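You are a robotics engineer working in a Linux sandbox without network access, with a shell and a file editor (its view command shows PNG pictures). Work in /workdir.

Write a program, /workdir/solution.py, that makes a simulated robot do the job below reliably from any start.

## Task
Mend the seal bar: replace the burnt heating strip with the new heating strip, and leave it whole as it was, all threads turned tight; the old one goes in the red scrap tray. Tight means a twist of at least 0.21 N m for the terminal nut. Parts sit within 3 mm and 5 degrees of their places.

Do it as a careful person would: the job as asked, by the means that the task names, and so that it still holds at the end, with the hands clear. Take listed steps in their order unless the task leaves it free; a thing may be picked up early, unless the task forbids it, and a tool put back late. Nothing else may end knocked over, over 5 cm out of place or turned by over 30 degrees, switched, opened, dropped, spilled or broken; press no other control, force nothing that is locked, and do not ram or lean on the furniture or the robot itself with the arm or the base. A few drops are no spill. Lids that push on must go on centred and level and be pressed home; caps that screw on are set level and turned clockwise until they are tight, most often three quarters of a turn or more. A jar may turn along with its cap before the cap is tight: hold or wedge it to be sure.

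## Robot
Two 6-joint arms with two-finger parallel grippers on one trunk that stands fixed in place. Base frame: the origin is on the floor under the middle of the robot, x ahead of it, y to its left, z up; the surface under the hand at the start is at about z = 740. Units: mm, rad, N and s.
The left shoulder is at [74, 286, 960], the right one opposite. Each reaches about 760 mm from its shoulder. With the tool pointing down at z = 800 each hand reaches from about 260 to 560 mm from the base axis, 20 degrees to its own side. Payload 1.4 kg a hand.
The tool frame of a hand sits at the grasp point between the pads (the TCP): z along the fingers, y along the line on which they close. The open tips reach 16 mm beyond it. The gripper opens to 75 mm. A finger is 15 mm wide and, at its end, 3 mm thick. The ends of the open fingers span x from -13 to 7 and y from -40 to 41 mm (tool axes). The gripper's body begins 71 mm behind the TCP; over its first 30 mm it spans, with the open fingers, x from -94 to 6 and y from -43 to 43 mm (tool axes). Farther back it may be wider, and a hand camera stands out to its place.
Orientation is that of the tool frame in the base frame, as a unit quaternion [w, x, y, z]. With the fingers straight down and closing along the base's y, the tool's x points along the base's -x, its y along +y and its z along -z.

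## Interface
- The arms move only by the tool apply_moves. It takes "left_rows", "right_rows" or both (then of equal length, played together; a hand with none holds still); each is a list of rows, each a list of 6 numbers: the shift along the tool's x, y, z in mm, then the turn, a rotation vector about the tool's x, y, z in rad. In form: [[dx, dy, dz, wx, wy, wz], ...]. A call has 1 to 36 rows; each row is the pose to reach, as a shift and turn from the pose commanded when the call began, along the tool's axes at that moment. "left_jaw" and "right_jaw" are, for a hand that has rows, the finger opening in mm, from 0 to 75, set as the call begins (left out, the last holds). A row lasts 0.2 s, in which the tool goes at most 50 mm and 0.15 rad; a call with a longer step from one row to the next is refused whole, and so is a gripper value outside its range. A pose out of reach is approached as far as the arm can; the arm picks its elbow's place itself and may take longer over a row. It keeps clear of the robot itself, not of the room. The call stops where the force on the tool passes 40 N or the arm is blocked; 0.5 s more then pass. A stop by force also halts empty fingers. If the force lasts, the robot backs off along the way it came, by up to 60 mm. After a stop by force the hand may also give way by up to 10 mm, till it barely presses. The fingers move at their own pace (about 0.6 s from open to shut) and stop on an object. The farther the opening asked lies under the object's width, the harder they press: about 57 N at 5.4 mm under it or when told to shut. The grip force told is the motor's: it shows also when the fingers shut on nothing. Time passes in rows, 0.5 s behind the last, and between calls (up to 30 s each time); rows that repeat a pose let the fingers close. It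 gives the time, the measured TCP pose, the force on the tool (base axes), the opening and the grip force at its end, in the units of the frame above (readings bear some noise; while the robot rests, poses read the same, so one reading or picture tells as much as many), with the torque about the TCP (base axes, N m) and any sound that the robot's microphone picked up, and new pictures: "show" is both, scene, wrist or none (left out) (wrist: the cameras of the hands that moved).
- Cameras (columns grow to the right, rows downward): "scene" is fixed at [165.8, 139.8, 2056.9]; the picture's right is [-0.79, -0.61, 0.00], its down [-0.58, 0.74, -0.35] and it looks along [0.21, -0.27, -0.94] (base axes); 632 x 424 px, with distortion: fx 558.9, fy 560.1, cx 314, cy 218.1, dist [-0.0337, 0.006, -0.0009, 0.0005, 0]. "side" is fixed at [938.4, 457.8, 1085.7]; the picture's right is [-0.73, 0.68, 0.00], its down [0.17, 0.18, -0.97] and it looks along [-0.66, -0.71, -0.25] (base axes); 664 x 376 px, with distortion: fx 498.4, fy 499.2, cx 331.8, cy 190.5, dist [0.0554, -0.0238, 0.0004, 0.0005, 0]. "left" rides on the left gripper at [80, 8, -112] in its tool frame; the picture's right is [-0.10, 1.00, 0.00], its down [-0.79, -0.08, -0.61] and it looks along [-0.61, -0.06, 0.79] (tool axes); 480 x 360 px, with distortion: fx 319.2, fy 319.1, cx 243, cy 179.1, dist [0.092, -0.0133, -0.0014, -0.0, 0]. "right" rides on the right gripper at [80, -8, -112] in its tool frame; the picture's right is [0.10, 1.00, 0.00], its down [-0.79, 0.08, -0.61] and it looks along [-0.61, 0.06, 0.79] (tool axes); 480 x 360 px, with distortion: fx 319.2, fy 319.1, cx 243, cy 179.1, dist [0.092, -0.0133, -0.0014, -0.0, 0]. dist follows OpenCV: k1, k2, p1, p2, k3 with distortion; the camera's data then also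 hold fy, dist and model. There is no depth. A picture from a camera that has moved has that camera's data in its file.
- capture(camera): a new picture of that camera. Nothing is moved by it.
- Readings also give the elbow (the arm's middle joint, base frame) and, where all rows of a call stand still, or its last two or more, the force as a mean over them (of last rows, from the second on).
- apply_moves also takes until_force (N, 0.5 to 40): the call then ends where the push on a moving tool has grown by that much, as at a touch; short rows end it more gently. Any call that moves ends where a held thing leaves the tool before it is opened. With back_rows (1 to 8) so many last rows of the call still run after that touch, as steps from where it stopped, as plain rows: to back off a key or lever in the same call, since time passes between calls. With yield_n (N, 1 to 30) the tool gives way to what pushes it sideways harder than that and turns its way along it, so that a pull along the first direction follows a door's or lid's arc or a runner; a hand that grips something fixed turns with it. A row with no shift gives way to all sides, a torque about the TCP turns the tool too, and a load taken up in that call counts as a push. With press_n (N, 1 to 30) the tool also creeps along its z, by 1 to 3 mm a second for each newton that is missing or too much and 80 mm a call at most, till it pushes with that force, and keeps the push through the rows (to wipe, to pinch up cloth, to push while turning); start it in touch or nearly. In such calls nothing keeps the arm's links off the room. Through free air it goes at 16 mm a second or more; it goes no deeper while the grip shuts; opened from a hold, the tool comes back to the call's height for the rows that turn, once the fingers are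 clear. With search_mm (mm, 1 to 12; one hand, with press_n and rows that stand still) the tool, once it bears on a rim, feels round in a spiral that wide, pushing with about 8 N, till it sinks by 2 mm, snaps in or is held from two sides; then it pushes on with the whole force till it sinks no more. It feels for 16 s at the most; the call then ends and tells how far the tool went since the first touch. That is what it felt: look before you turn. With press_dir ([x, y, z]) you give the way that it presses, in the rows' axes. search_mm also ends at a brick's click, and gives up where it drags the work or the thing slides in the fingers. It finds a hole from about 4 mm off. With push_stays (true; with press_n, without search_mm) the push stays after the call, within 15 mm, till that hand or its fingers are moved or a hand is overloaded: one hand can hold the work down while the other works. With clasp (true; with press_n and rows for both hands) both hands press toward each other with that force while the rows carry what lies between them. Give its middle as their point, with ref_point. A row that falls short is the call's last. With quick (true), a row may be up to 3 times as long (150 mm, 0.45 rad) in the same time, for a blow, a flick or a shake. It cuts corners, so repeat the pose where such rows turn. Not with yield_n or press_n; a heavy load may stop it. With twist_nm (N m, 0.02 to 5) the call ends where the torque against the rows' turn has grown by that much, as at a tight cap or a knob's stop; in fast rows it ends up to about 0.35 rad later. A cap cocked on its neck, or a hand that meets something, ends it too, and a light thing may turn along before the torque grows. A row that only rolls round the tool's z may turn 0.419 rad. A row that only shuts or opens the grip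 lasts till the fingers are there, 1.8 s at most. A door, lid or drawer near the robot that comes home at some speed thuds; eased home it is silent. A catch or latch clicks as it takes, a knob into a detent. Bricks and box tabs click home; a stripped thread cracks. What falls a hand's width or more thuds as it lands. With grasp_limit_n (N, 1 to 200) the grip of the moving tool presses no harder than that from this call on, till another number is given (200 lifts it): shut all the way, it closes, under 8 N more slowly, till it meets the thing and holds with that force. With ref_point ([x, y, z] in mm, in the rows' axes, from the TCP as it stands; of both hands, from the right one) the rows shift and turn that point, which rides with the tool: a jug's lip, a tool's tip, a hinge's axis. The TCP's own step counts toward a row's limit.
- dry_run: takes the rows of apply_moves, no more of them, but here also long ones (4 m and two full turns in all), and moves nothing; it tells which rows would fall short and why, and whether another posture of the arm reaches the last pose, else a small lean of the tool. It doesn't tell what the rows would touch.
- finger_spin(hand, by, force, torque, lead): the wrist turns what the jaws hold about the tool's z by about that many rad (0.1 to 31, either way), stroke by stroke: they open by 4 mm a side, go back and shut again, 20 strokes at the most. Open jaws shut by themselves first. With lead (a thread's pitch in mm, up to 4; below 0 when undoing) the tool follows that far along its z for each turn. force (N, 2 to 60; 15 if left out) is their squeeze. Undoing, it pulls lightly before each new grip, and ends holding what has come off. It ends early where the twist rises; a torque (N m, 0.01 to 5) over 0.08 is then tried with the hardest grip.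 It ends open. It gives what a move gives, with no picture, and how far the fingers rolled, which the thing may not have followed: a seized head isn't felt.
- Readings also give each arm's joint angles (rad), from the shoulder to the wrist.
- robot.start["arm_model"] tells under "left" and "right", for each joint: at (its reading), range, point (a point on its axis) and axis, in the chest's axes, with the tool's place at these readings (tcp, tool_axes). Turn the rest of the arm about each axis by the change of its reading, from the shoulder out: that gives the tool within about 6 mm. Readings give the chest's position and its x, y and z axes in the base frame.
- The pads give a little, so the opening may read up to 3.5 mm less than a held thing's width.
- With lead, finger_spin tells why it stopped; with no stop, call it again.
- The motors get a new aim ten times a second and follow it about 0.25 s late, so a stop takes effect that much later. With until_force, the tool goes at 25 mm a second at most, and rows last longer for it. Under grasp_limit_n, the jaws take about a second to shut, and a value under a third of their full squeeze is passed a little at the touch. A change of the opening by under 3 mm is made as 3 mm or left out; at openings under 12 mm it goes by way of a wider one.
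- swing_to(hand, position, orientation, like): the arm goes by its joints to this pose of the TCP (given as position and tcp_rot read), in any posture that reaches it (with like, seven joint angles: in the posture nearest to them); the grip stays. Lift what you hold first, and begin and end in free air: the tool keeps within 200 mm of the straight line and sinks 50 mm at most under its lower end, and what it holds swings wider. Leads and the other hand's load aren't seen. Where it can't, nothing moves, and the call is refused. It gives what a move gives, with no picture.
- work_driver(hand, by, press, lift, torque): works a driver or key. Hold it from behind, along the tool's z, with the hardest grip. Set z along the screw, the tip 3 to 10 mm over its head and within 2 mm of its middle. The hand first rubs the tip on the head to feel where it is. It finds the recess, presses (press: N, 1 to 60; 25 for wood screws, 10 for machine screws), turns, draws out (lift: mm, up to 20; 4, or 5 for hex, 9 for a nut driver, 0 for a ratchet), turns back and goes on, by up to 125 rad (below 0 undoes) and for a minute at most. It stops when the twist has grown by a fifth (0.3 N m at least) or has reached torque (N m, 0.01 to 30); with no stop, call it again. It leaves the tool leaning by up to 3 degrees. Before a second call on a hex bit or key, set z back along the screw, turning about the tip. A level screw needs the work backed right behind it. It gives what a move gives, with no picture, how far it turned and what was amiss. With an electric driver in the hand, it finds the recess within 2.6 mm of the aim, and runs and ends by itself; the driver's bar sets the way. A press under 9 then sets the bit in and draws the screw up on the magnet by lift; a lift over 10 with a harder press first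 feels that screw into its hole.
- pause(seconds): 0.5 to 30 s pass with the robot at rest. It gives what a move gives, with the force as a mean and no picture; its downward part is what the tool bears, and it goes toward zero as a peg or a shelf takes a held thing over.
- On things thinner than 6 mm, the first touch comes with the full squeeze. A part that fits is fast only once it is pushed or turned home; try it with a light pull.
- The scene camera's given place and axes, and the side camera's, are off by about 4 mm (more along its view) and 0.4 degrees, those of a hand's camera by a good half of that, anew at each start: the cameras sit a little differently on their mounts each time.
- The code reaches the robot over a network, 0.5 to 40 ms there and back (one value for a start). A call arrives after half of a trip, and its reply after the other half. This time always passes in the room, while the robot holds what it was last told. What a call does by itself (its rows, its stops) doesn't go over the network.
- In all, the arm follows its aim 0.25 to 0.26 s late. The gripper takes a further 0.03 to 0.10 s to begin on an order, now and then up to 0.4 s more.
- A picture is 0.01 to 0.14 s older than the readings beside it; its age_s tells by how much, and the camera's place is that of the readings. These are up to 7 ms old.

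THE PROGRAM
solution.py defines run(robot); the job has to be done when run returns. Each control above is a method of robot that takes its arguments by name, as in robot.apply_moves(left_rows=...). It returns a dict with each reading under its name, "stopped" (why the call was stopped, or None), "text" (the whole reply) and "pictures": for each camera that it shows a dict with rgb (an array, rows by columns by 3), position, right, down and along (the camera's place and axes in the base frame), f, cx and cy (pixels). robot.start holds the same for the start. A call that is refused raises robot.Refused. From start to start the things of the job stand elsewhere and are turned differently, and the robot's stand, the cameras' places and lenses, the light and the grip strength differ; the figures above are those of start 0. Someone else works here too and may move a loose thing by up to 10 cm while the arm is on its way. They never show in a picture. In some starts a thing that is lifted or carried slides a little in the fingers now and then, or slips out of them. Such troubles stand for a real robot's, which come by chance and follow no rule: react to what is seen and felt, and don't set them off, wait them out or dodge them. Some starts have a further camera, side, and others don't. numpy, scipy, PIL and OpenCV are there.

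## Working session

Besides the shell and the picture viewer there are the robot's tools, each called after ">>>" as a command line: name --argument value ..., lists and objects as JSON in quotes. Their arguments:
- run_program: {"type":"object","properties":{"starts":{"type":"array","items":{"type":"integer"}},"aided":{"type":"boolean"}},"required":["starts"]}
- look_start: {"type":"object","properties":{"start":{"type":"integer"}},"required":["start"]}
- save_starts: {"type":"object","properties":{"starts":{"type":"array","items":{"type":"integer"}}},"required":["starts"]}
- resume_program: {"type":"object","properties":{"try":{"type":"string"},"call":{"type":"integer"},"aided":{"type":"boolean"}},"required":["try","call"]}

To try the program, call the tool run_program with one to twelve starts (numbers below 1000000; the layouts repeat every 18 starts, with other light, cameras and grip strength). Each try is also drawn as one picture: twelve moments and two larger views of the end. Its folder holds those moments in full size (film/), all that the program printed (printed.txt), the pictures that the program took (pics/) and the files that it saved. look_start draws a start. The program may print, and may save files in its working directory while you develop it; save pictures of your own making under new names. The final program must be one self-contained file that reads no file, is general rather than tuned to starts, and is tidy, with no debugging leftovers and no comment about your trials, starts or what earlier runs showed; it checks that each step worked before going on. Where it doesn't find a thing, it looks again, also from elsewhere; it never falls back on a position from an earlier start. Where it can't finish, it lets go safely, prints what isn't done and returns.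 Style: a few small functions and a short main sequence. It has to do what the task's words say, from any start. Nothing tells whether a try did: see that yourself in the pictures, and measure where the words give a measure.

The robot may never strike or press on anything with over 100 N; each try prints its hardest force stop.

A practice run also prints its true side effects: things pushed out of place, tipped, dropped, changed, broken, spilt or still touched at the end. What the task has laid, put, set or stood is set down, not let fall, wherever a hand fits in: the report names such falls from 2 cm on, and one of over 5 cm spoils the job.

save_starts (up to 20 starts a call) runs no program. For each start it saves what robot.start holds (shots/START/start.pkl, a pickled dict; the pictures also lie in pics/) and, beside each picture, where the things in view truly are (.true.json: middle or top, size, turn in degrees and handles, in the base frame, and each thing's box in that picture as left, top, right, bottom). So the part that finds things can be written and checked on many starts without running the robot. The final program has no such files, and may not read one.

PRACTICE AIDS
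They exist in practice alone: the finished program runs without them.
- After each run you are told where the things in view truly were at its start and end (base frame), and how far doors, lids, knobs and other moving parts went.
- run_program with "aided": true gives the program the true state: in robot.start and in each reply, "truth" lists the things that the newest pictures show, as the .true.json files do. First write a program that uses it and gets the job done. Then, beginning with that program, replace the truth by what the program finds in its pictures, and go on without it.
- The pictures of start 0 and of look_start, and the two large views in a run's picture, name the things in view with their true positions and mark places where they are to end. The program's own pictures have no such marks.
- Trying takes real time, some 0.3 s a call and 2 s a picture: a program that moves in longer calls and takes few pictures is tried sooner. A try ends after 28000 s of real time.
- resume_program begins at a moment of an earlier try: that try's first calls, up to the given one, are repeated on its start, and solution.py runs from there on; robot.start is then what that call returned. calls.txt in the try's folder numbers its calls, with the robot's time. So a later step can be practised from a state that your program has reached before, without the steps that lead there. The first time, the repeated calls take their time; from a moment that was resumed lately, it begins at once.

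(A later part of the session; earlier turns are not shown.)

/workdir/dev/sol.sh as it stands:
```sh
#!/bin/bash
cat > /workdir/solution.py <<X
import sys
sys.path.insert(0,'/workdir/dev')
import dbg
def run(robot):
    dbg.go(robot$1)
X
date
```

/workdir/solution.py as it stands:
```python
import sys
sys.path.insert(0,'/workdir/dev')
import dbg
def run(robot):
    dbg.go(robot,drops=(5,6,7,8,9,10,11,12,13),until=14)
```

```bash
cd /workdir; sed -n 860,1270p dev/main.py
```

```text
            ways = [middle @ flat(yaw=k * np.pi / 12) @ rest @ pose(-np.array(part.core))
                    for rest in part.rests for k in range(1 if part.tail else 24)]
            part.astray = levels.max() > TABLE
            self.pin(arm, part, self.doubt(part, 7), [part.resting(way, z) for way in ways for z in levels], CLEAR)

    def use(self, arm, p):
        """Clears the way for an arm to work at p. The first time, it learns its errors by looking at the jig."""
        self.withdraw(arm)
        arm.rise()
        if arm.aside is not None:
            arm.goto(arm.folded(np.clip(arm.bearing(p) * arm.axes[0, 2], 0, 1) * arm.axes[0, 2]), pace=45, jaw=45)
        arm.aside = None
        if not arm.errors.errors:
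            for _, T in self.vantages([arm], self.bar, [(x, 0, 30) for x in (-130, 130)], 140)[:3]:
                with suppress(Mishap):
                    arm.goto(T)
                    return self.look(arm)

    # ------------------------------------------------------------ taking and putting

    def crowding(self, part, T):
        """How much stands where the open fingers have to go to take the part."""
        half = part.width(inv(part.place) @ T) / 2
        points = carry(T, [(x, side * (half + y), z) for z in range(14, -70, -7) for side in ENDS
                           for x in (6, 0.9 * z - 21) for y in (2, 15 - z / 4)])
        room = np.maximum(points[:, 2] - 3, part.corners()[:, 2].min() + 2) - self.tops(points, part)
        return np.sqrt(-room[room < 0].sum())

    def plan(self, part, places):
        """The arm, the grip, the turn of the part and the one of the places with which it is moved most easily."""
        heights, best = self.heights(part), (np.inf,)
        ways = sorted((norm((T - part.place)[:2, 3]) / 1000 + part.tail * abs(T[:3, 0] @ part.place[:3, 1]) / 35, k)
                      for k, T in enumerate(places))    # a long part had better not be swung round
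        for lean, arm, (point, heading) in product(LEANS, self.arms, part.grips):
            grip = pinch(point, heading, lean)
            cost, turn = min(((arm.effort(part.place @ t @ grip, heights), t) for t in part.turns), key=lambda c: c[0])
            cost += lean ** 2 + 0.1 * (arm.aside is not None) + self.crowding(part, part.place @ turn @ grip) + self.whim()
            for way, k in ways:
                if cost + way >= best[0]:
                    break
                best = min(best, (cost + way + arm.effort(places[k] @ grip, heights), arm, grip, turn, k), key=lambda b: b[0])
        if best[0] == np.inf:
            raise Mishap(f"neither arm can move the {part.name}")
        return best[1:]

    def approach(self, arm, part, grip):
        """Brings the open fingers round the part, looking on the way."""
        self.use(arm, part.place[:3, 3])
        high, arm.width = up(part.place @ grip @ flat(z=-40), 20), part.width(grip)
        arm.goto(up(high, max(0, TABLE + CARRY + 15 - high[2, 3])), jaw=arm.width + 16)
        self.look(arm, part)
        arm.goto(up(part.place @ grip, 18), pace=20)
        self.look(arm, part)
        arm.goto(part.place @ grip, pace=6)

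    def take(self, arm, part, grip):
        self.approach(arm, part, grip)
        arm.move(jaw=0)
        if not -4 < arm.opening - arm.width < 2:
            raise Mishap(f"the fingers missed the {part.name}")
        offset = gap(inv(arm.where()) @ part.place @ grip, np.eye(4)) * [1, 0, 1, 0, 1, 0]
        arm.hold = arm.gripped = nudge(np.eye(4), offset) @ inv(grip)
        arm.load, part.lay = part, part.place
        self.mounted = [other for other in self.mounted if other is not part]
        arm.rise(pace=7)
        self.look(arm)

    def let_go(self, arm, part):
        """Opens the fingers and looks whether the part stays at its place, or how it has tipped."""
        arm.move(arm.where())
        arm.move(up(arm.where(), 25), pace=10, jaw=arm.width + 16)
        if part.fallen():
            self.examine(part)
        else:
            self.look(arm, part)

    def put(self, arm, support, place):
        """Sets the load down at a place on the support. What has to end under the beam is slid there, tail first."""
        def over(height, slid=1.0):
            goal = support.place @ place
            way = max(0, BEAM[0] + 15 - carry(goal, (-arm.load.tail, 0, 0))[0]) / max(goal[0, 0], 0.5)
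            return arm.holding(goal, height, (way * (1 - slid), 0), 25 * (way > 0 and height > 10))

        arm.goto(over(CARRY - 5, 0))
        arm.goto(over(30, 0), pace=20)
        self.look(arm, *[support] * (support is self.tray))
        arm.goto(over(16, 0), over(16), pace=15)
        arm.move(over(10), over(-4), pace=5)
        self.let_go(arm, arm.unload(support.place @ place))

    def offset(self, part, seat):
        """Where a part, or the tail of a long one, is from a seat on the bar."""
        return carry(inv(self.bar.place @ seat) @ part.place, (-part.tail, 0, 0)) + (part.tail, 0, 0)

    def poised(self, arm, seat, height, spot=(0, 0), far=None, sway=0.0):
        """The pose of the tool that has the load at a height over a seat on the bar. The far end of a long load stays
        clear of the rims unless its height is given."""
        far = max(arm.load.rims[0], height) + 8 if far is None else far
        return arm.holding(self.bar.place @ seat, height, spot, far - height, sway)

    def tap(self, arm, seat, rim, last, spot):
        """Lifts the load over a rim, lowers it at another spot and tells how far over the rim it is then read."""
        arm.move(*[self.poised(arm, seat, rim + z, xy) for z, xy in ((4.5, last), (4.5, spot), (-6.5, spot))], pace=4)
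        return self.offset(arm.load, seat)[2] - rim

    def sink(self, arm, seat, rim, last, middle):
        """Taps round the middle till the load sinks below a rim, and gives the spot where it did. Where the rim is felt
        to be higher than thought, the seat is raised to match."""
        for spot in TAPS + middle:
            level, last = self.tap(arm, seat, rim, last, spot), spot
            if level < -3.4:
                return spot
            seat[2, 3] += max(level, 0)
        raise Mishap(f"the {arm.load.name} does not go on")

    def descend(self, arm, seat, floor):
        """Feels the load's way down to the floor over its seat. A first tap beside the mark tells the true level. A long
        part goes tail first, as the camera shows that end; its far end sways as it sinks, till it catches."""
        part = arm.load
        backwards, sideways = (inv(self.bar.place @ seat) @ arm.where())[:2, :2].T
        middle = -0.8 * backwards    # a load looks a little farther off than it is
        spot = middle + 6.5 * sideways
        seat = up(seat, self.tap(arm, seat, part.rims[0], spot, spot))
        for rim in part.rims:
            spot = middle = self.sink(arm, seat, rim, spot, middle)
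        if part.tail:
            arm.move(*[self.poised(arm, seat, 2.5 + (rim - 8) * 0.8 ** k, spot + (np.sin(1.3 * k), 0),
                                   (part.rims[0] + 8) * (1 - k / 32), 5 * np.sin(0.8 * k) * np.sin(0.1 * k) ** 0.5)
                       for k in range(32)])
            arm.move(self.poised(arm, seat, -1.5, spot, far=-1), pace=5)
        else:    # a clamp is kept off the cover's end
            arm.move(self.poised(arm, seat, floor - 3.5, spot - (2.5 * (part in self.clamps), 0)), pace=3)
        arm.picture()
        arm.sight_load(self.but(part))
        if self.offset(part, seat)[2] > floor + (5 if part.tail else 2.7):
            raise Mishap(f"the {part.name} does not go down")

    def thread(self, arm, seat):
        """Brings the load over a stud, or the cover over the strip, and leaves it on its seat."""
        part, floor = arm.load, NUT_TURNS * (arm.load in self.nuts)
        arm.goto(self.poised(arm, seat, CARRY + 5 - seat[2, 3]))
        self.look(arm)
        arm.goto(self.poised(arm, seat, part.rims[0] + (16 if part is self.cover else 8)), pace=12)
        if not self.look(arm):
            raise Mishap("the bar is not seen clearly")
        self.descend(arm, seat, floor)
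        self.mounted.append(arm.unload(up(self.bar.place @ seat, floor)))
        if part is self.cover:
            self.centre(arm, seat)
        self.let_go(arm, part)
        if part.tail:
            self.check_far_end(part)

    def centre(self, arm, seat):
        """Slides the cover along the bar till it leaves room for both clamps."""
        for _ in range(4):
            self.look(arm, self.cover)
            miss, before = self.offset(self.cover, seat)[0], arm.where()
            if abs(miss) < 0.8:
                break
            arm.move(pose(-miss * self.cover.place[:3, 0]) @ before)
            self.cover.place = flat(*gap(arm.where(), before)[:2]) @ self.cover.place

    def check_far_end(self, part):
        arm = self.peer(part, [(part.tail - 10, 0, 0)])
        level, caught = leeway(1.5, 1, 0.7, 0.3, 0.1, 0.2), leeway(1.5, 1, 0.7, 2, 3, 1)
        motion = wary_fit(arm.view, [part], self.but(part) + arm.hand(), part.place @ flat(-part.tail), level, caught, 0.12)[0]
        if 2 * part.tail * (motion @ part.place)[2, 0] > 9:
            raise Mishap(f"the far end of the {part.name} is not down")

    def transfer(self, part, support, places):
        """Moves a part to one of the places on the support."""
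        self.retrieve(part)
        arm, grip, turn, k = self.plan(part, [support.place @ place for place in places])
        part.place = part.place @ turn
        if support is not self.bar:
            part.refuge = support, places[k]
        elif part not in self.mounted:
            part.refuge = self.jig, inv(self.jig.place) @ part.place
        self.take(arm, part, grip)
        if support is self.bar:
            self.thread(arm, places[k])
        else:
            self.put(arm, support, places[k])

    def park(self, part):
        """Lays a part on the bench. The cover may also go on the strip rest, on the side that the new strip leaves free."""
        spots = self.spots(part)
        if part is self.cover:
            side = -np.sign((inv(self.rest.place) @ self.new.place)[1, 3])
            spots += [self.rest.place @ flat(0, 25 * side, 14) @ turn for turn in part.turns]
        self.transfer(part, self.jig, [inv(self.jig.place) @ spot for spot in spots])

    def scrapped(self):
        return not self.old.lost and (np.abs(carry(inv(self.tray.place), self.old.corners())) < (187, 39, 20)).all()

    def scrap(self):
        if not self.scrapped():
            self.transfer(self.old, self.tray, [flat(z=5) @ turn for turn in self.old.turns])
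        with suppress(Mishap):
            self.find([self.tray], self.tray.place)
        if not self.scrapped():
            raise Mishap("the burnt strip is not in the tray")

    def refit(self, part):
        self.transfer(part, self.bar, [part.seat @ turn for turn in part.turns])

    # ------------------------------------------------------------ the nuts

    def face(self, nut, way):
        """Brings the hand that can turn the nut farthest round it. Gives the arm and the grips of one stroke, which
        runs anticlockwise for the way 1 and clockwise for -1."""
        heights, options = self.heights(), []
        nut.place = pose(nut.place[:3, 3])
        for arm, lean in product(self.arms, LEANS):
            point = (0, 0, 8.5 + 3 * lean)    # high enough for the fingers to miss the clamp
            grips = [pinch(point, arm.bearing(nut.place[:3, 3]) + way * h, lean) for h in np.linspace(-1.2, 1.2, 19)]
            efforts = np.array([arm.effort(nut.place @ grip, heights) for grip in grips])
            runs = label(efforts < 3)[0]
            for run in range(1, runs.max() + 1):
                steps = np.flatnonzero(runs == run)
                worth = len(steps) / 7 - efforts[steps].mean() - lean ** 2 - self.whim()
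                options.append((worth, arm, grips[steps[0]:steps[-1] + 1]))
        _, arm, grips = max(options, key=lambda o: o[0], default=(0, None, []))
        if len(grips) < 4:
            raise Mishap("neither arm can turn the nut")
        self.use(arm, nut.place[:3, 3])
        for grip in grips[-1], grips[len(grips) // 2]:
            arm.goto(up(nut.place @ grip, 38), jaw=nut.span[1] + 16)
            self.look(arm, nut)
        self.approach(arm, nut, grips[0])
        return arm, grips

    def stroke(self, arm, nut, grips, push=0.0, **options):
        """Shuts the fingers on the nut and turns it through the grips. Gives by how many turns."""
        before = arm.where()
        arm.move(*[up(nut.place @ grip, -push) for grip in grips[1:]], jaw=0, **options)
        if not -4 < arm.opening - arm.width < 2:
            raise Mishap("the fingers missed the nut")
        turns = gap(arm.where(), before)[5] / (2 * np.pi)
        nut.place = up(nut.place, turns)
        nut.place[2, 3] = np.clip(nut.place[2, 3], TABLE + nut.seat[2, 3], TABLE + nut.seat[2, 3] + NUT_TURNS)
        return abs(turns)

    def swing_back(self, arm, nut, grips):
        """Opens the fingers and takes them back to the first grip, high enough to miss the clamp."""
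        lifts = np.minimum(5, np.minimum(2.5 * np.arange(len(grips)), 1.5 * np.arange(len(grips))[::-1]))
        arm.move(*[up(nut.place @ grip, lift) for grip, lift in zip(grips[::-1], lifts)], jaw=arm.width + 12)

    def nut_height(self, arm, nut, *others):
        """Lets go of the nut and sees how far it stands over its seat. The other parts are looked at, too."""
        arm.move(up(arm.where(), 22), pace=10, jaw=arm.width + 16)
        self.look(arm, nut, *others)
        return nut.place[2, 3] - TABLE - nut.seat[2, 3]

    def unscrew(self, nut, turns=NUT_TURNS + 0.5):
        arm, grips = self.face(nut, 1)
        done = self.stroke(arm, nut, grips, -0.3)
        while done < turns:
            self.swing_back(arm, nut, grips)
            done += self.stroke(arm, nut, grips, -0.3)
        if self.nut_height(arm, nut) < turns - 2.5:
            raise Mishap("the nut has not come up")

    def askew(self, clamp):
        return abs(gap(clamp.place, self.bar.place @ clamp.seat)[5]) > np.radians(3)

    def straighten(self, clamp):
        """Takes a clamp by its lip, beside the nut, and turns it into line with the bar."""
        arm, grip = self.plan(clamp, [self.bar.place @ clamp.seat])[:2]
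        self.approach(arm, clamp, flat(17) @ grip)
        clamp.place = self.bar.place @ clamp.seat
        arm.move(clamp.place @ flat(17) @ grip, jaw=0)
        self.let_go(arm, clamp)

    def creep(self, arm, nut, end):
        """Turns on in small steps, up to the grip `end` at most. Once the twist is reached, it adds a little more and
        tells so."""
        def turned(T, angle):
            return pose(nut.place[:3, 3]) @ flat(yaw=-angle) @ pose(-nut.place[:3, 3]) @ T

        T = arm.where()
        while arm.twist < TIGHT:
            if gap(T, nut.place @ end)[5] < 0.04:
                return False
            T = turned(T, 0.06)
            arm.move(T)
        arm.move(turned(T, 0.08))
        arm.move(arm.where())
        return True

    def tighten(self, nut, clamp):
        if nut.lost and self.offset(nut, nut.seat)[2] > NUT_TURNS - 1:
            self.refit(nut)
        if self.askew(clamp):
            self.unscrew(nut, 0.3)
            self.straighten(clamp)
        arm, grips = self.face(nut, -1)
        turns, tight = 0.0, False
        while not tight and turns < NUT_TURNS + 3:
            if turns:
                self.swing_back(arm, nut, grips)
            turns += self.stroke(arm, nut, grips, 2.0 if turns < 1.5 else 0.5, twist=0.2)
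            tight = self.creep(arm, nut, grips[-1])
        if self.nut_height(arm, nut, clamp) > 2.5 or not tight:
            raise Mishap("the nut has not come tight")
        if self.askew(clamp):
            raise Mishap("the clamp has turned under the nut")

    # ------------------------------------------------------------ mishaps

    def withdraw(self, but=None):
        for arm in self.arms:
            if arm is not but and arm.aside != 0:
                arm.tuck()

    def free_hands(self):
        """Opens the fingers; what they still hold is set down first."""
        for arm in self.arms:
            if arm.holds():
                support, place = arm.load.refuge
                arm.rise()
                if support.lost:
                    arm.goto(arm.holding(arm.load.lay, TABLE + CARRY - arm.load.lay[2, 3]))
                    support.lost = False
                    self.find([support], support.place)
                self.put(arm, support, place)
            elif arm.aside is None:
                if arm.load:
                    arm.unload(arm.load.lay).lost = True
                arm.move(jaw=max(45, arm.opening))

    def retrieve(self, part):
        """Finds a part that has dropped or was moved, and stands it upright. If it shows nowhere, it is looked for at
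        its last place again."""
        if part.lost:
            last, part.place = part.place, flat(z=TABLE)
            self.mounted = [other for other in self.mounted if other is not part]
            try:
                self.find([part], least=0.35)
            except Mishap:
                part.place, part.lost, part.astray = last, False, False
        for _ in range(5):
            if part.fallen() and not part.tail:
                self.tumble(part)
        if part.place[2, 2] < 0.8:
            raise Mishap(f"the {part.name} lies the wrong way up")

    def tumble(self, part):
        """Moves a fallen part to a free spot, and on the way turns it as far towards upright as the hand can lean."""
        heights, spots, options = self.heights(part), self.spots(part), []
        sides = [(part.place @ flat(yaw=k * np.pi / 6))[:3, 1] for k in range(0, 12, 1 if part in self.nuts else 3)]
        for arm in self.arms:
            efforts = [sum(arm.effort(spot @ pinch((0, 0, 6), 0, t), heights) for t in TILTS[[0, -1]]) for spot in spots]
            for side, before in product([side for side in sides if abs(side[2]) < 0.4], TILTS):
                T = pinch(carry(part.place, part.core) - (0, 0, 4), np.arctan2(-side[0], side[1]), before)
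                cost = 0.2 * min(efforts) + arm.effort(T, heights) + self.crowding(part, T) + 10 * abs(side[2])
                for after in TILTS:
                    goal = spots[np.argmin(efforts)] @ pinch((0, 0, 0), 0, after) @ inv(T) @ part.place
                    options.append((cost + 4 * np.arccos(np.clip(goal[2, 2], -1, 1)), arm, inv(part.place) @ T, goal))
        cost, arm, grip, goal = min(options, key=lambda option: option[0])
        if cost == np.inf:
            raise Mishap(f"neither arm can pick up the {part.name}")
        part.refuge = self.jig, inv(self.jig.place) @ part.resting(goal, TABLE)
        self.take(arm, part, grip)
        self.put(arm, *part.refuge)

    def persist(self, step, *parts):
        """Does a step. After a mishap it frees the hands and starts the step over."""
        for self.attempt in range(ATTEMPTS):
            try:
                if self.attempt:
                    self.free_hands()
                for arm in self.arms if self.attempt == 2 else []:
                    arm.rise()
                    arm.errors = Errors()
                return step(*parts)
            except Mishap as mishap:
                print(mishap)
        raise Mishap(f"giving up after {ATTEMPTS} attempts")


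def steps_of(bench):
    steps = [("find the parts", bench.survey)]
    for nut in bench.nuts:
        steps += [("unscrew a nut", bench.unscrew, nut), ("lay it aside", bench.park, nut)]
    steps += [("take off a clamp", bench.park, clamp) for clamp in bench.clamps]
    steps += [("take off the cover", bench.park, bench.cover), ("scrap the burnt strip", bench.scrap)]
    steps += [("fit the new strip", bench.refit, bench.new), ("put the cover back", bench.refit, bench.cover)]
    steps += [("put a clamp back", bench.refit, clamp) for clamp in bench.clamps]
    for nut, clamp in zip(bench.nuts, bench.clamps):
        steps += [("put a nut back", bench.refit, nut), ("tighten it", bench.tighten, nut, clamp)]
    return steps


def run(robot):
    bench = Bench(robot)
    steps = steps_of(bench)
    try:
        while steps:
            bench.persist(*steps[0][1:])
            steps.pop(0)
    except (Mishap, robot.Refused) as mishap:
        print(f"{mishap}; not done:", ", ".join(step[0] for step in steps))
    for finish in bench.free_hands, bench.withdraw:
        with suppress(Mishap, robot.Refused):
            finish()
```

```bash
cd /workdir; cat dev/dbg.py; cat dev/ed.py; cat dev/rec.sh dev/show.sh
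```

```text
"dev wrapper: logging, overlays, checkpoints"
import sys,time,pickle,traceback
sys.path.insert(0,'/workdir/dev')
import main
from main import *
np.set_printoptions(suppress=True,precision=1,linewidth=220)
deg=np.radians
def overlay(view, movers, others=(), k=2, gain=0.7):
    o = Outline(view, list(movers), list(others))
    im = cv2.resize((255 * (view.rgb[..., ::-1] / 255) ** gain).astype(np.uint8), None, fx=k, fy=k, interpolation=cv2.INTER_CUBIC)
    if len(o.P):
        off, found = o.measure(2.5)
        for p, d, f in zip(view.pixels(o.xy), off, found):
            cv2.circle(im, tuple(np.round(((p + .5) * k - .5) * 8).astype(int)), 8, (255, 0, 0) if f > .4 and abs(d) < 1 else (0, 0, 255), -1, cv2.LINE_AA, 3)
    return im
def six(v): return '(%.1f %.1f %.1f|%.1f %.1f %.1f)'%(*v[:3],*np.degrees(v[3:]))
def yaw_of(T): return np.degrees(np.arctan2(T[1,0],T[0,0]))
class Logged:
    def __init__(s, robot):
        s.robot, s.start, s.Refused, s.log, s.n = robot, robot.start, robot.Refused, [dict(call='start', r=robot.start,n=0)], 0
    def __getattr__(s, name):
        if name.startswith('__'): raise AttributeError(name)
        def f(**kw):
            r = getattr(s.robot, name)(**kw); s.n += 1
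            s.log.append(dict(call=name, kw=kw, r=r, n=s.n))
            odd=[k for k in r if ' ' in k and not k.startswith(('left_','right_','chest','stops so far')) and 'joints allow' not in k]
            if r.get('stopped') or odd: say('  !!',s.n,(r.get('stopped') or '').split(';')[0],[(k,r[k]) for k in odd if not k.startswith('stopped')][:4])
            return r
        return f
    def __reduce__(s): return (type(None), ())
    def truths(s,*names):
        r=[l['r'] for l in s.log if 'truth' in l['r'] and l['r'].get('pictures')]
        return [(t['name'][:9],t.get('centre'),t.get('yaw'),t.get('tilt')) for t in r[-1]['truth'] if 'centre' in t and any(n in t['name'] for n in names)] if r else ''
OUT=None;R=None;last={};FITS=[]
SOLIDS={'jig':'JIG','seal bar':'BAR','scrap tray':'TRAY','strip rest':'REST','new strip':'NEW_STRIP','burnt strip':'OLD_STRIP','cover':'COVER','end clamp':'CLAMP','terminal nut':'NUT','palm':'PALM'}
def slim(p): return (p.name+('' if p.name!='finger' else '+' if p.solids[0].corners[:,1].max()>1 else '-'),p.place.copy())
def fat(name,place): return Part(name,main.FINGERS[1 if name[-1]=='+' else -1] if name.startswith('finger') else getattr(main,SOLIDS[name]),place)
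def records(run):
    log={l['n']:l['r'] for l in pickle.load(open(f'/workdir/runs/{run}/log.pkl','rb'))}
    for f in pickle.load(open(f'/workdir/runs/{run}/fits.pkl','rb')):
        r=log[f['n']];f=dict(f)
        if not r.get('pictures'): continue
        f['view']=View(list(r['pictures'].values())[0],f['place']);f['truth']=r.get('truth');f['camera']=list(r['pictures'])[0]
        f['movers']=[fat(*p) for p in f['movers']];f['others']=[fat(*p) for p in f['others']];yield f
def say(*a):
    print(*a,file=OUT,flush=True)
def patch(cls,name):
    def deco(f):
        old=getattr(cls,name)
        setattr(cls,name,lambda *a,**k:f(old,*a,**k))
    return deco
@patch(main,'fit')
def _(old,view,movers,*a,**k):
    r=old(view,movers,*a,**k);last.setdefault('fits',[]).append((movers[0].name,r[1]))
    FITS.append(dict(n=R.n if R else 0,place=view.place.copy(),movers=[slim(p) for p in movers],others=[slim(p) for p in a[0]],args=a[1:],kw=k,result=r));return r
@patch(main,'search')
def _(old,view,movers,*a):
    rs=list(old(view,movers,*a));say('  search',movers[0].name,' | '.join('%.2f %s %.1f'%(w,(m@movers[0].place)[:3,3],yaw_of(m@movers[0].place)) for w,m in rs));return rs
@patch(Arm,'orient')
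def _(old,A,*a):
    T=A.where();n=len(last.setdefault('fits',[]));r=old(A,*a)
    if any(f[1] for f in last['fits'][n:]): last['line']+=' | jig '+'/'.join('%.2f'%f[1] for f in last['fits'][n:])+(' arm'+six(gap(A.where(),T)) if r else ' unclear')
    return r
@patch(Arm,'sight')
def _(old,A,movers,others,doubt,*a):
    T=A.where();m=old(A,movers,others,doubt,*a);sh=last['fits'][-1][1];P=movers[0].place
    if sh: last['line']+=' | %s %.2f'%(movers[0].name[:9],sh)+('' if m is None else ' %.1f %.1f %.1f %.1f°'%(*gap(m@P,P)[:3],np.degrees(gap(m@P,P)[5]))+(' pitch %.1f'%np.degrees((m@P)[2,0]) if abs((m@P)[2,0])>1e-3 else ''))
    return m
@patch(Arm,'sight_load')
def _(old,A,others):
    F=flat(z=12);H=A.gripped;n=len(last['fits']);alone=last.get('line') is None
    if alone: last['line']=''
    try: old(A,others)
    finally:
        last['line']+=' | load '+'/'.join('%.2f'%f[1] for f in last['fits'][n:])+six(gap(inv(F)@A.hold@inv(H)@F,np.eye(4)))
        if alone: say('  held',R.n,last['line']);last['line']=None;cv2.imwrite(f'ov_{R.n:03d}.jpg',overlay(A.view,[A.load],A.hand()))
@patch(Bench,'check_far_end')
def _(old,B,part):
    try: return old(B,part)
    finally:
        fs=[f for f in FITS[-2:] if f['movers'][0][0]==part.name]
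        say('  far end',' | '.join('%.2f %s'%(f['result'][1],carry(inv(part.place)@f['result'][0]@part.place,(part.tail,0,0))-(part.tail,0,0)) for f in fs))
@patch(Arm,'picture')
def _(old,A):
    m=A.mount;old(A);last['view']=v=A.view
    if not A.errors.errors: say('  fingers %.2f'%last['fits'][-1][1],six(gap(A.mount,m)))
    return v
@patch(Bench,'look')
def _(old,B,A,*t,**k):
    last['line']=''
    try: return old(B,A,*t,**k)
    finally:
        if A.load:
            P=inv(B.bar.place)@A.load.place;e={'new strip':-158,'cover':-144}.get(A.load.name,0)
            if abs(P[1,3])<10: last['line']+=' at %s'%carry(P,(e,0,0))+(' far %s'%carry(P,(-e,0,0)) if e else '')
        say('  look',R.n,last['line']+'');last['line']=None;cv2.imwrite(f'ov_{R.n:03d}.jpg',overlay(last['view'],B.parts,A.hand()))
@patch(Arm,'move')
def _(old,A,*g,**k):
    try: return old(A,*g,**k)
    finally:
        r=R.log[-1]['r']
        if VERBOSE and k.get('pace')!=4 and (k.get('pace',35)<8 or len(g)>2 or not g or VERBOSE>1) and A.side+'_opening' in r:
            say('    move',R.n,A.side[0],six(gap(A.where(),g[-1])) if g else '','F',np.array(r[A.side+'_ft_force']),'M %.2f jaw %.1f'%(A.twist,A.opening))
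@patch(Bench,'plan')
def _(old,B,part,places):
    t=time.time();A,grip,turn,k=r=old(B,part,places);P=places[k]
    say('  plan %.1fs'%(time.time()-t),A.side,'lean %.0f'%np.degrees(np.arccos(-grip[2,2])),'grip',grip[:3,3],'to',P[:3,3],'%.0f'%yaw_of(P));return r
@patch(Bench,'face')
def _(old,B,nut,way):
    A,g=r=old(B,nut,way);say('  face',A.side,'lean %.0f'%np.degrees(np.arccos(-g[0][2,2])),len(g));return r
VERBOSE=1
def _mishap(self,*a):
    Exception.__init__(self,*a);say('  MISHAP',R.n,*a,'<'.join(f.name for f in traceback.extract_stack()[-2:-9:-1] if f.filename.endswith('main.py')))
Mishap.__init__=_mishap
@patch(Bench,'offset')
def _(old,B,part,seat):
    P=inv(B.bar.place@seat)@part.place;say('    at',old(B,part,seat),carry(P,(part.tail,0,0)) if part.tail else '');return old(B,part,seat)
def lie(P): return '%s yaw %.0f z-axis %s'%(P[:3,3],yaw_of(P),np.round(P[:3,2]*100).astype(int))
@patch(Bench,'pin')
def _(old,B,A,part,*a):
    if last.get('line') is not None:
        n0=len(FITS)
        try: return old(B,A,part,*a)
        finally: del FITS[n0:-1]
    last['line']='';n0=len(FITS);t=time.time()
    try: return old(B,A,part,*a)
    finally:
        best={}
        for f in FITS[n0:-1]:
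            P=f['movers'][0][1];k=(*np.round(P[2,:3],1).tolist(),);best[k]=max(best.get(k,0),f['result'][1])
        if len(FITS)>n0+10: del FITS[n0:-1]
        say('  pin',R.n,'%.0fs'%(time.time()-t),last['line'],lie(part.place),'astray'*int(part.astray),{k:round(float(v),2) for k,v in best.items()},R.truths(part.name[:3] if part.tail>150 else part.name[-4:]));last['line']=None
        cv2.imwrite(f'ov_{R.n:03d}.jpg',overlay(A.view,B.parts,A.hand()))
@patch(Bench,'take')
def _(old,B,A,part,grip):
    if part.fallen() and not part.tail:
        G=part.refuge[0].place@part.refuge[1];say('  tumble',A.side,'lean %.0f -> %.0f'%tuple(np.degrees(np.arcsin((P@grip)[2,0]*-1)) for P in (part.place,G)),'to',lie(G))
    return old(B,A,part,grip)
def go(robot,resume=None,until=None,extra=None,back=0,drops=(),carried=0.25):
    global OUT,R,DICE
    DICE=np.random.default_rng(int(robot.start['pictures']['scene']['rgb'].sum())+len(drops))
    OUT=open('dbg.txt','w');R=robot=Logged(robot);first=0
    try:
        if resume:
            R.n=resume[1];first,B=pickle.load(open('/workdir/runs/%s/ck_%d.pkl'%resume,'rb'));B.robot=R;first-=back
            for A in B.arms:
                A.robot=R
                if 'tucked' in A.__dict__: A.aside=0 if A.__dict__.pop('tucked') else None
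            F=Bench(type('X',(),dict(start=pickle.load(open('/workdir/shots/0/start.pkl','rb')))))
            def allparts(b): return [b.jig,b.bar,b.tray,b.rest,b.new,b.old,b.cover,*b.clamps,*b.nuts]
            for p,f in zip(allparts(B),allparts(F)): p.__dict__.update({k:v for k,v in f.__dict__.items() if k!='place' and (k not in ('lay','refuge','lost','astray') or k not in p.__dict__)})
            for o,f in [(B,F),*zip(B.arms,F.arms)]: o.__dict__.update({k:v for k,v in f.__dict__.items() if k not in o.__dict__})
        else: B=Bench(R)
        steps=steps_of(B)
        for k in range(first,until or len(steps)):
            name,step,*parts=steps[k];say('STEP',k,name,'n=%d t=%.0f'%(R.n,R.log[-1]['r'].get('t',0)))
            last['drop']=k in drops and ('carry' if DICE.random()<carried else 'rise')
            B.persist(step,*parts)
            say('  truth',R.truths('heating','cover','end clamp','terminal'))
            for A in B.arms: A.view=None
            pickle.dump((k+1,B),open(f'ck_{R.n}.pkl','wb'))
        if extra: extra(B)
        else: B.withdraw()
        say('DONE')
    except Exception as e:
        say(traceback.format_exc());print('FAILED',repr(e))
    finally:
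        pickle.dump(R.log,open('log.pkl','wb'));pickle.dump(FITS,open('fits.pkl','wb'))
TRACE=0
def trace(A,what):
    if TRACE:
        r=R.capture(camera=A.side);cv2.imwrite(f'tr_{R.n:03d}.jpg',r['pictures'][A.side]['rgb'][...,::-1])
        say('    trace',R.n,what,'tip z %.1f'%carry(A.where(),(0,0,14.7))[2],R.truths('end clamp','terminal'))
@patch(Bench,'stroke')
def _(old,B,A,*a,**k):
    r=old(B,A,*a,**k);trace(A,'stroke');return r
@patch(Bench,'swing_back')
def _(old,B,A,*a,**k):
    r=old(B,A,*a,**k);trace(A,'back');return r
@patch(Bench,'creep')
def _(old,B,A,*a,**k):
    r=old(B,A,*a,**k)
    if r: trace(A,'crept')
    return r

def touch(B):
    "how deep are the fingertips truly"
    nut=B.nuts[0]
    for A in B.arms:
        for lean in deg([0,30]):
            H=B.heights()
            c=[(A.strain(T,H)+min(abs(norm(s[:2,3]-e[:2])-80)+abs(gap(s,flat(yaw=np.arctan2(*(e-s[:3,3])[1::-1])))[5])*60 for e in carry(B.bar.place,[(-140,0,0),(140,0,0)]))/20,T) for s in B.spots(nut) if norm(s[:2,3]-B.bar.place[:2,3])<260 for T in [s@pinch((0,0,0),0,lean)]]
            cost,T=min(c,key=lambda x:x[0])
            if cost>4: continue
            B.use(A,T[:3,3]);A.goto(up(T,110),jaw=30);B.look(A);A.goto(up(T,25));B.look(A)
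            zs=[]
            for z in (8,6,4,2,0,-2,-4,-6):
                A.move(up(T,z),pace=2);zs.append(carry(A.where(),(-1.2+6.1*lean,0,14.7))[2]-TABLE)
            B.look(A)
            say('TOUCH',A.side,'lean %.0f'%np.degrees(lean),np.array(zs),'seen',np.array([min(p.corners()[:,2]) for p in A.hand()[:2]])-TABLE,'F',R.log[-2]['r'][A.side+'_ft_force'])
            A.rise()
    B.withdraw()

def drop(A):
    last['drop']=None;P=A.load.place
    for jaw in (A.opening+6,0): A.read(R.apply_moves(**{A.side+'_rows':[[0]*6],A.side+'_jaw':float(jaw)}))
    R.pause(seconds=2);R.capture(camera='scene')
    say('  DROP',A.load.name,'at',P[:3,3],'->',R.truths(A.load.name[:3] if A.load.tail>150 else A.load.name[-4:]));raise Mishap('dropped')
@patch(Arm,'rise')
def _(old,A,**k):
    if A.load and last.get('drop')=='rise':
        A.move(up(A.where(),DICE.uniform(28,50)),pace=7);drop(A)
    return old(A,**k)
@patch(Arm,'goto')
def _(old,A,*g,**k):
    if A.load and last.get('drop')=='carry':
        path=A.track(g,20);A.send(A.led(path[:int(DICE.uniform(0,1)*len(path))+1]));drop(A)
    return old(A,*g,**k)
"tiny editing helpers for main.py"
s=open('/workdir/dev/main.py').read()
def sub(old,new,count=1):
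    global s
    assert s.count(old)>=1,old
    s=s.replace(old,new,count)
def between(a,b,new):
    global s
    i=s.index(a);j=s.index(b,i) if b else len(s)
    s=s[:i]+new+s[j:]
def save(): open('/workdir/dev/main.py','w').write(s)
#!/bin/bash
# recovery-related lines of steps $2..$3
/workdir/dev/show.sh $1 $2 $3 900 | grep -v -E "^    move|^    at|^  truth|^  fingers|File |^Traceback|^    [a-zA-Z^~]" | sed -E -e 's/\| jig [^|]*\|[^|]*\)//' -e 's/\| jig [0-9./]* unclear//' -e 's/\| seal bar [^|]*//' -e 's/\.0([],)])/\1/g' -e "s/'[a-z -]{9}', //g" -e 's/<(transfer|persist|retrieve|park|refit|scrap)//g' -e 's/ +/ /g' -e 's/, /,/g' -e 's/z-axis //' | grep -v -E "^ look [0-9]+ *$" | cut -c1-${4:-260}
#!/bin/bash
# compact view of a dbg.txt: drops the routine nut strokes
f=/workdir/runs/$1/dbg.txt
awk -v from=${2:-0} -v to=${3:-99} '/^STEP/{k=$2; nut=($0~/unscrew|tighten/); c=0} {if(k<from||k>to)next} /^    move/{if(nut){c++; buf[c%6]=$0; if(c<=3)print; next}} {if(nut&&c>3){for(i=(c-5>4?c-5:4);i<=c;i++)print buf[i%6]; c=0} print}' $f | cut -c1-${4:-250}
```

```bash
cd /workdir; cp dev/main.py solution.py; cp dev/main.py dev/main_039.py; df -h /workdir /tmp | cat; du -sh runs | cat; ls runs | wc -l
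```

```text
Filesystem      Size  Used Avail Use% Mounted on
/dev/vda        252G  6.1G   76G   8% /
/dev/vda        252G  6.1G   76G   8% /
4.5G	runs
99
```

>>> run_program --starts '[100,103,113,114]'

```text
start 100: the program ran to its end; ended at 1293 s after 465 calls; force stops 0; side effects: none; picture: runs/039_start100/film.png
truly, at the start (base frame, mm): new heating strip middle [484.0, 61.0, 756.0], turned -90.0 degrees; non-stick cover middle [406.0, -35.0, 775.0], turned -90.0 degrees; end clamp middle [406.0, 115.0, 787.0], turned -90.0 degrees; end clamp middle [406.0, -185.0, 787.0], turned 90.0 degrees; terminal nut middle [406.0, 123.0, 802.0], turned -90.0 degrees; terminal nut middle [406.0, -193.0, 802.0], turned -90.0 degrees; burnt heating strip middle [406.0, -35.0, 778.0], turned -90.0 degrees; scrap top [296.0, -76.0, 744.0], turned -90.0 degrees; dash type block middle [297.0, -498.0, 761.0], turned -90.0 degrees; figure six type block middle [363.0, -498.0, 761.0], turned -90.0 degrees; slash type block middle [297.0, -548.0, 761.0], turned -90.0 degrees; slash type block middle [363.0, -548.0, 761.0], turned -90.0 degrees; figure eight type block middle [429.0, -498.0, 761.0], turned -90.0 degrees; type tray middle [396.0, -523.0, 746.0], turned -90.0 degrees; figure two type block middle [429.0, -548.0, 761.0], turned -90.0 degrees; frame nut middle [266.0, -635.0, 748.0], turned 90.0 degrees
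truly, at the end (base frame, mm): new heating strip middle [406.0, -35.0, 778.0], turned -90.0 degrees; non-stick cover middle [406.0, -35.0, 775.0], turned -90.0 degrees; end clamp middle [406.0, 116.0, 787.0], turned -91.0 degrees; end clamp middle [406.0, -186.0, 787.0], turned 89.0 degrees; terminal nut middle [407.0, 123.0, 802.0], turned -155.0 degrees; terminal nut middle [405.0, -193.0, 802.0], turned -153.0 degrees; burnt heating strip middle [296.0, -76.0, 746.0], turned -91.0 degrees; scrap top [295.0, -76.0, 744.0], turned -90.0 degrees; dash type block middle [297.0, -498.0, 761.0], turned -90.0 degrees; slash type block middle [297.0, -548.0, 761.0], turned -90.0 degrees; frame nut middle [266.0, -635.0, 748.0], turned 90.0 degrees; figure six type block middle [363.0, -498.0, 761.0], turned -90.0 degrees; slash type block middle [363.0, -548.0, 761.0], turned -90.0 degrees; type tray middle [396.0, -523.0, 746.0], turned -90.0 degrees; figure eight type block middle [429.0, -498.0, 761.0], turned -90.0 degrees; figure two type block middle [429.0, -548.0, 761.0], turned -90.0 degrees

start 103: the program ran to its end; ended at 1235 s after 446 calls; force stops 0; side effects: none; picture: runs/039_start103/film.png
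truly, at the start (base frame, mm): new heating strip middle [494.0, -194.0, 756.0], turned -137.0 degrees; non-stick cover middle [439.0, -135.0, 775.0], turned -135.0 degrees; end clamp middle [546.0, -29.0, 787.0], turned -135.0 degrees; end clamp middle [333.0, -242.0, 787.0], turned 45.0 degrees; terminal nut middle [551.0, -23.0, 802.0], turned -135.0 degrees; terminal nut middle [327.0, -247.0, 802.0], turned -135.0 degrees; scrap top [316.0, -110.0, 744.0], turned -131.0 degrees; red scrap tray middle [316.0, -110.0, 752.0], turned -131.0 degrees; seal bar middle [439.0, -135.0, 775.0], turned -135.0 degrees; strip rest middle [511.0, -213.0, 747.0], turned -137.0 degrees; leaflet middle [601.0, -418.0, 873.0], turned -125.0 degrees; figure eight type block middle [128.0, -479.0, 761.0], turned -135.0 degrees; figure seven type block middle [175.0, -525.0, 761.0], turned -135.0 degrees; type tray middle [87.0, -473.0, 746.0], turned -135.0 degrees; slash type block middle [46.0, -467.0, 761.0], turned -135.0 degrees; figure two type block middle [93.0, -514.0, 761.0], turned -135.0 degrees
truly, at the end (base frame, mm): new heating strip middle [440.0, -135.0, 778.0], turned -135.0 degrees; non-stick cover middle [440.0, -136.0, 775.0], turned -135.0 degrees; end clamp middle [547.0, -29.0, 787.0], turned -135.0 degrees; end clamp middle [333.0, -242.0, 787.0], turned 44.0 degrees; terminal nut middle [551.0, -24.0, 802.0], turned 108.0 degrees; terminal nut middle [328.0, -247.0, 802.0], turned 171.0 degrees; burnt heating strip middle [316.0, -110.0, 746.0], turned -131.0 degrees; scrap top [315.0, -109.0, 744.0], turned -131.0 degrees; figure two type block middle [93.0, -514.0, 761.0], turned -135.0 degrees; figure eight type block middle [128.0, -479.0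, 761.0], turned -135.0 degrees; slash type block middle [46.0, -467.0, 761.0], turned -135.0 degrees; figure four type block middle [139.0, -561.0, 761.0], turned -135.0 degrees; type tray middle [87.0, -473.0, 746.0], turned -135.0 degrees; figure seven type block middle [175.0, -525.0, 761.0], turned -135.0 degrees; frame nut middle [-84.0, -460.0, 748.0], turned 45.0 degrees; type holder middle [-98.0, -658.0, 761.0], turned -135.0 degrees

start 113: the program ran to its end; ended at 1399 s after 510 calls; force stops 0; side effects: none; picture: runs/039_start113/film.png
truly, at the start (base frame, mm): new heating strip middle [436.0, 105.0, 756.0], turned -92.0 degrees; non-stick cover middle [356.0, 115.0, 775.0], turned -90.0 degrees; end clamp middle [356.0, 266.0, 787.0], turned -90.0 degrees; end clamp middle [356.0, -35.0, 787.0], turned 90.0 degrees; terminal nut middle [356.0, 273.0, 802.0], turned -90.0 degrees; terminal nut middle [356.0, -43.0, 802.0], turned -90.0 degrees; scrap top [238.0, -4.0, 744.0], turned -79.0 degrees; slash type block middle [313.0, -398.0, 761.0], turned -90.0 degrees; figure six type block middle [313.0, -348.0, 761.0], turned -90.0 degrees; slash type block middle [247.0, -398.0, 761.0], turned -90.0 degrees; dash type block middle [247.0, -348.0, 761.0], turned -90.0 degrees; figure two type block middle [379.0, -398.0, 761.0], turned -90.0 degrees; figure eight type block middle [379.0, -348.0, 761.0], turned -90.0 degrees; type tray middle [346.0, -373.0, 746.0], turned -90.0 degrees; figure four type block middle [445.0, -398.0, 761.0], turned -90.0 degrees; figure seven type block middle [445.0, -348.0, 761.0], turned -90.0 degrees
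truly, at the end (base frame, mm): new heating strip middle [355.0, 115.0, 778.0], turned -90.0 degrees; non-stick cover middle [355.0, 115.0, 775.0], turned -90.0 degrees; end clamp middle [356.0, 266.0, 787.0], turned -90.0 degrees; end clamp middle [356.0, -37.0, 787.0], turned 90.0 degrees; terminal nut middle [356.0, 273.0, 802.0], turned -144.0 degrees; terminal nut middle [355.0, -43.0, 802.0], turned -162.0 degrees; burnt heating strip middle [235.0, 3.0, 746.0], turned -79.0 degrees; scrap top [238.0, -4.0, 744.0], turned -79.0 degrees; frame nut middle [216.0, -485.0, 748.0], turned 90.0 degrees; slash type block middle [247.0, -398.0, 761.0], turned -90.0 degrees; dash type block middle [247.0, -348.0, 761.0], turned -90.0 degrees; seal bar middle [356.0, 115.0, 775.0], turned -90.0 degrees; slash type block middle [313.0, -398.0, 761.0], turned -90.0 degrees; figure six type block middle [313.0, -348.0, 761.0], turned -90.0 degrees; type tray middle [346.0, -373.0, 746.0], turned -90.0 degrees; strip rest middle [461.0, 104.0, 747.0], turned -91.0 degrees
stopped in row 7 (left hand): the held thing left the tool; the commanded pose is now the measured one
the clamp has turned under the nut

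start 114: the program ran to its end; ended at 234 s after 74 calls; force stops 0; side effects: none; picture: runs/039_start114/film.png
truly, at the start (base frame, mm): new heating strip middle [537.0, -245.0, 756.0], turned -132.0 degrees; non-stick cover middle [510.0, -135.0, 775.0], turned -135.0 degrees; end clamp middle [616.0, -29.0, 787.0], turned -135.0 degrees; end clamp middle [403.0, -242.0, 787.0], turned 45.0 degrees; terminal nut middle [622.0, -23.0, 802.0], turned -135.0 degrees; terminal nut middle [398.0, -247.0, 802.0], turned -135.0 degrees; scrap top [457.0, 7.0, 744.0], turned -137.0 degrees; seal bar middle [510.0, -135.0, 775.0], turned -135.0 degrees; red scrap tray middle [457.0, 7.0, 752.0], turned -137.0 degrees; dash type block middle [105.0, -385.0, 761.0], turned -135.0 degrees; figure six type block middle [152.0, -432.0, 761.0], turned -135.0 degrees; strip rest middle [556.0, -261.0, 747.0], turned -132.0 degrees; figure eight type block middle [199.0, -479.0, 761.0], turned -135.0 degrees; type tray middle [158.0, -473.0, 746.0], turned -135.0 degrees; slash type block middle [117.0, -467.0, 761.0], turned -135.0 degrees; figure seven type block middle [245.0, -525.0, 761.0], turned -135.0 degrees
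truly, at the end (base frame, mm): new heating strip middle [537.0, -245.0, 756.0], turned -132.0 degrees; non-stick cover middle [510.0, -135.0, 775.0], turned -135.0 degrees; end clamp middle [616.0, -28.0, 787.0], turned -135.0 degrees; end clamp middle [403.0, -242.0, 787.0], turned 45.0 degrees; terminal nut middle [621.0, -23.0, 808.0], turned 83.0 degrees; terminal nut middle [398.0, -247.0, 802.0], turned -135.0 degrees; burnt heating strip middle [510.0, -135.0, 778.0], turned -135.0 degrees; scrap top [457.0, 7.0, 744.0], turned -137.0 degrees; seal bar middle [510.0, -135.0, 775.0], turned -135.0 degrees; red scrap tray middle [457.0, 7.0, 752.0], turned -137.0 degrees; strip rest middle [556.0, -261.0, 747.0], turned -132.0 degrees; leaflet middle [760.0, -387.0, 873.0], turned -135.0 degrees
the right arm cannot reach its goal
the right arm cannot reach its goal
the right arm cannot reach its goal
the right arm cannot reach its goal
the right arm cannot reach its goal
the right arm cannot reach its goal
giving up after 6 attempts; not done: unscrew a nut, lay it aside, unscrew a nut, lay it aside, take off a clamp, take off a clamp, take off the cover, scrap the burnt strip, fit the new strip, put the cover back, put a clamp back, put a clamp back, put a nut back, tighten it, put a nut back, tighten it
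```

```bash
cd /workdir; tail -32 runs/039_start114/calls.txt | cut -c1-330; ls runs/039_start114/pics | tail -20
```

```text
43 134.2 s apply_moves
44 137.6 s apply_moves
45 141.1 s apply_moves
46 144.5 s apply_moves
47 148.1 s apply_moves
48 151.5 s apply_moves
49 155.3 s apply_moves
50 158.8 s apply_moves
51 162.4 s apply_moves
52 165.8 s apply_moves
53 169.4 s apply_moves
54 172.7 s apply_moves
55 176.4 s apply_moves
56 179.8 s apply_moves
57 183.4 s apply_moves
58 186.8 s apply_moves
59 190.5 s apply_moves
60 194.1 s apply_moves
61 197.9 s apply_moves
62 201.4 s apply_moves
63 205.0 s apply_moves
64 208.4 s apply_moves
65 212.0 s apply_moves
66 215.6 s apply_moves
67 219.2 s apply_moves
68 222.6 s apply_moves
69 226.4 s apply_moves
70 229.8 s apply_moves
71 230.8 s apply_moves
72 232.0 s apply_moves
73 233.1 s apply_moves
74 234.2 s apply_moves
000_right.json
000_right.png
000_scene.json
000_scene.png
000_side.json
000_side.png
004_scene.json
004_scene.png
008_right.json
008_right.png
013_right.json
013_right.png
016_right.json
016_right.png
018_right.json
018_right.png
021_right.json
021_right.png
023_right.json
023_right.png
```

View /workdir/runs/039_start114/film.png

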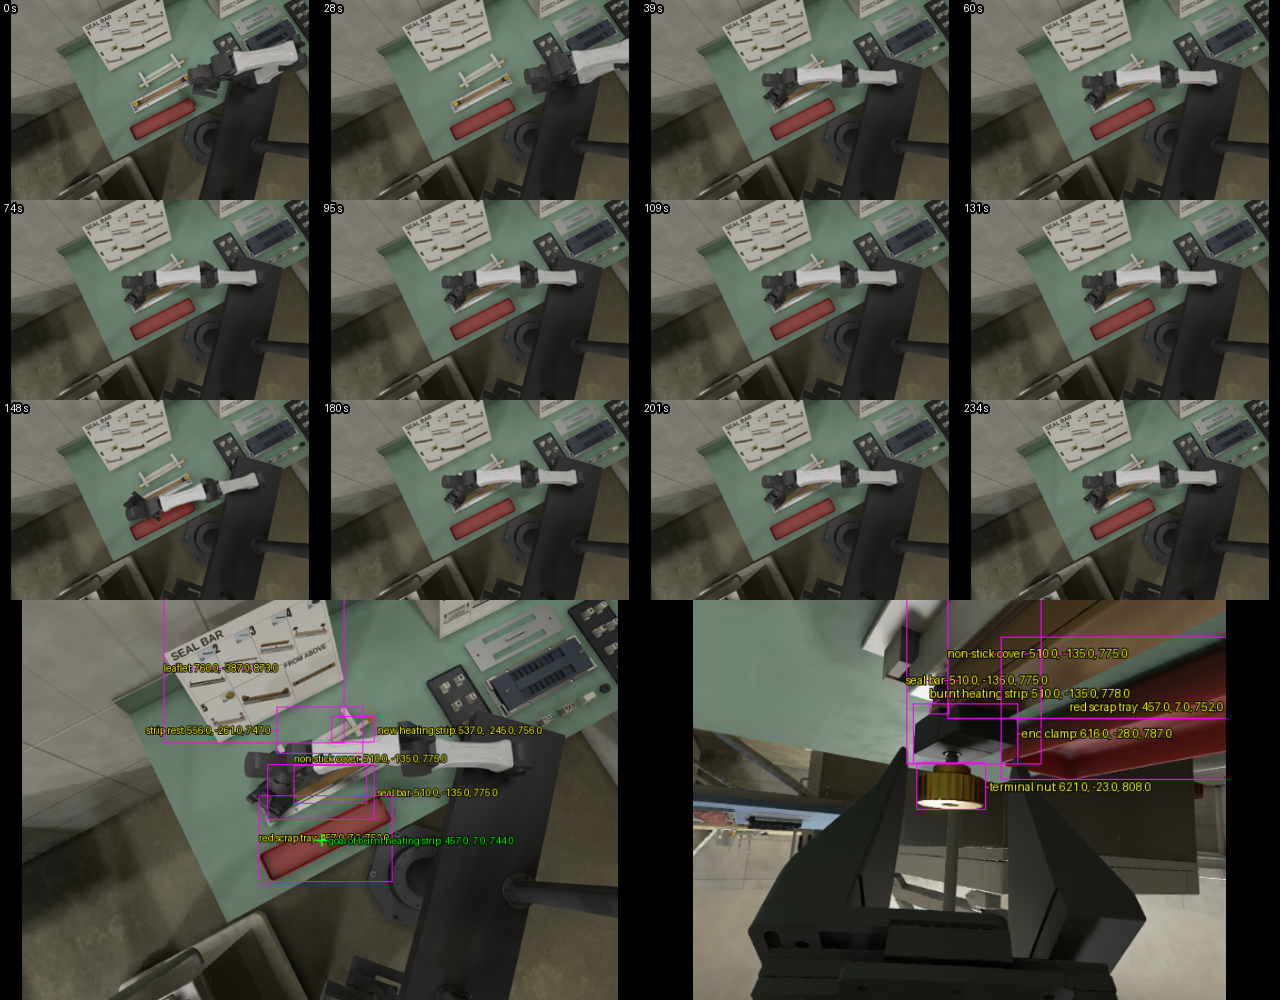

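```bash
cd /workdir; dev/sol.sh ",until=3"
```

```text
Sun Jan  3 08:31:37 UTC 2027
```

>>> run_program --starts '[114]' --aided true

```text
start 114: the program ran to its end; ended at 258 s after 80 calls; force stops 0; side effects: none; picture: runs/040_start114/film.png
truly, at the start (base frame, mm): new heating strip middle [537.0, -245.0, 756.0], turned -132.0 degrees; non-stick cover middle [510.0, -135.0, 775.0], turned -135.0 degrees; end clamp middle [616.0, -29.0, 787.0], turned -135.0 degrees; end clamp middle [403.0, -242.0, 787.0], turned 45.0 degrees; terminal nut middle [622.0, -23.0, 802.0], turned -135.0 degrees; terminal nut middle [398.0, -247.0, 802.0], turned -135.0 degrees; scrap top [457.0, 7.0, 744.0], turned -137.0 degrees; seal bar middle [510.0, -135.0, 775.0], turned -135.0 degrees; red scrap tray middle [457.0, 7.0, 752.0], turned -137.0 degrees; dash type block middle [105.0, -385.0, 761.0], turned -135.0 degrees; figure six type block middle [152.0, -432.0, 761.0], turned -135.0 degrees; strip rest middle [556.0, -261.0, 747.0], turned -132.0 degrees; figure eight type block middle [199.0, -479.0, 761.0], turned -135.0 degrees; type tray middle [158.0, -473.0, 746.0], turned -135.0 degrees; slash type block middle [117.0, -467.0, 761.0], turned -135.0 degrees; figure seven type block middle [245.0, -525.0, 761.0], turned -135.0 degrees
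truly, at the end (base frame, mm): new heating strip middle [537.0, -245.0, 756.0], turned -132.0 degrees; non-stick cover middle [508.0, -137.0, 775.0], turned -135.0 degrees; end clamp middle [613.0, -26.0, 787.0], turned -153.0 degrees; end clamp middle [403.0, -242.0, 787.0], turned 45.0 degrees; terminal nut middle [621.0, -23.0, 808.0], turned 52.0 degrees; terminal nut middle [398.0, -248.0, 802.0], turned -135.0 degrees; burnt heating strip middle [509.0, -135.0, 778.0], turned -135.0 degrees; scrap top [457.0, 7.0, 744.0], turned -137.0 degrees; dash type block middle [105.0, -385.0, 761.0], turned -135.0 degrees; figure six type block middle [152.0, -432.0, 761.0], turned -135.0 degrees; figure eight type block middle [199.0, -479.0, 761.0], turned -135.0 degrees; seal bar middle [509.0, -135.0, 775.0], turned -135.0 degrees; slash type block middle [117.0, -467.0, 761.0], turned -135.0 degrees; type tray middle [158.0, -473.0, 746.0], turned -135.0 degrees; red scrap tray middle [457.0, 7.0, 752.0], turned -137.0 degrees; figure two type block middle [163.0, -514.0, 761.0], turned -135.0 degrees
the right arm cannot reach its goal
the right arm cannot reach its goal
the right arm cannot reach its goal
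the right arm cannot reach its goal
the left arm cannot reach its goal
the right arm cannot reach its goal
FAILED Mishap('giving up after 6 attempts')
```

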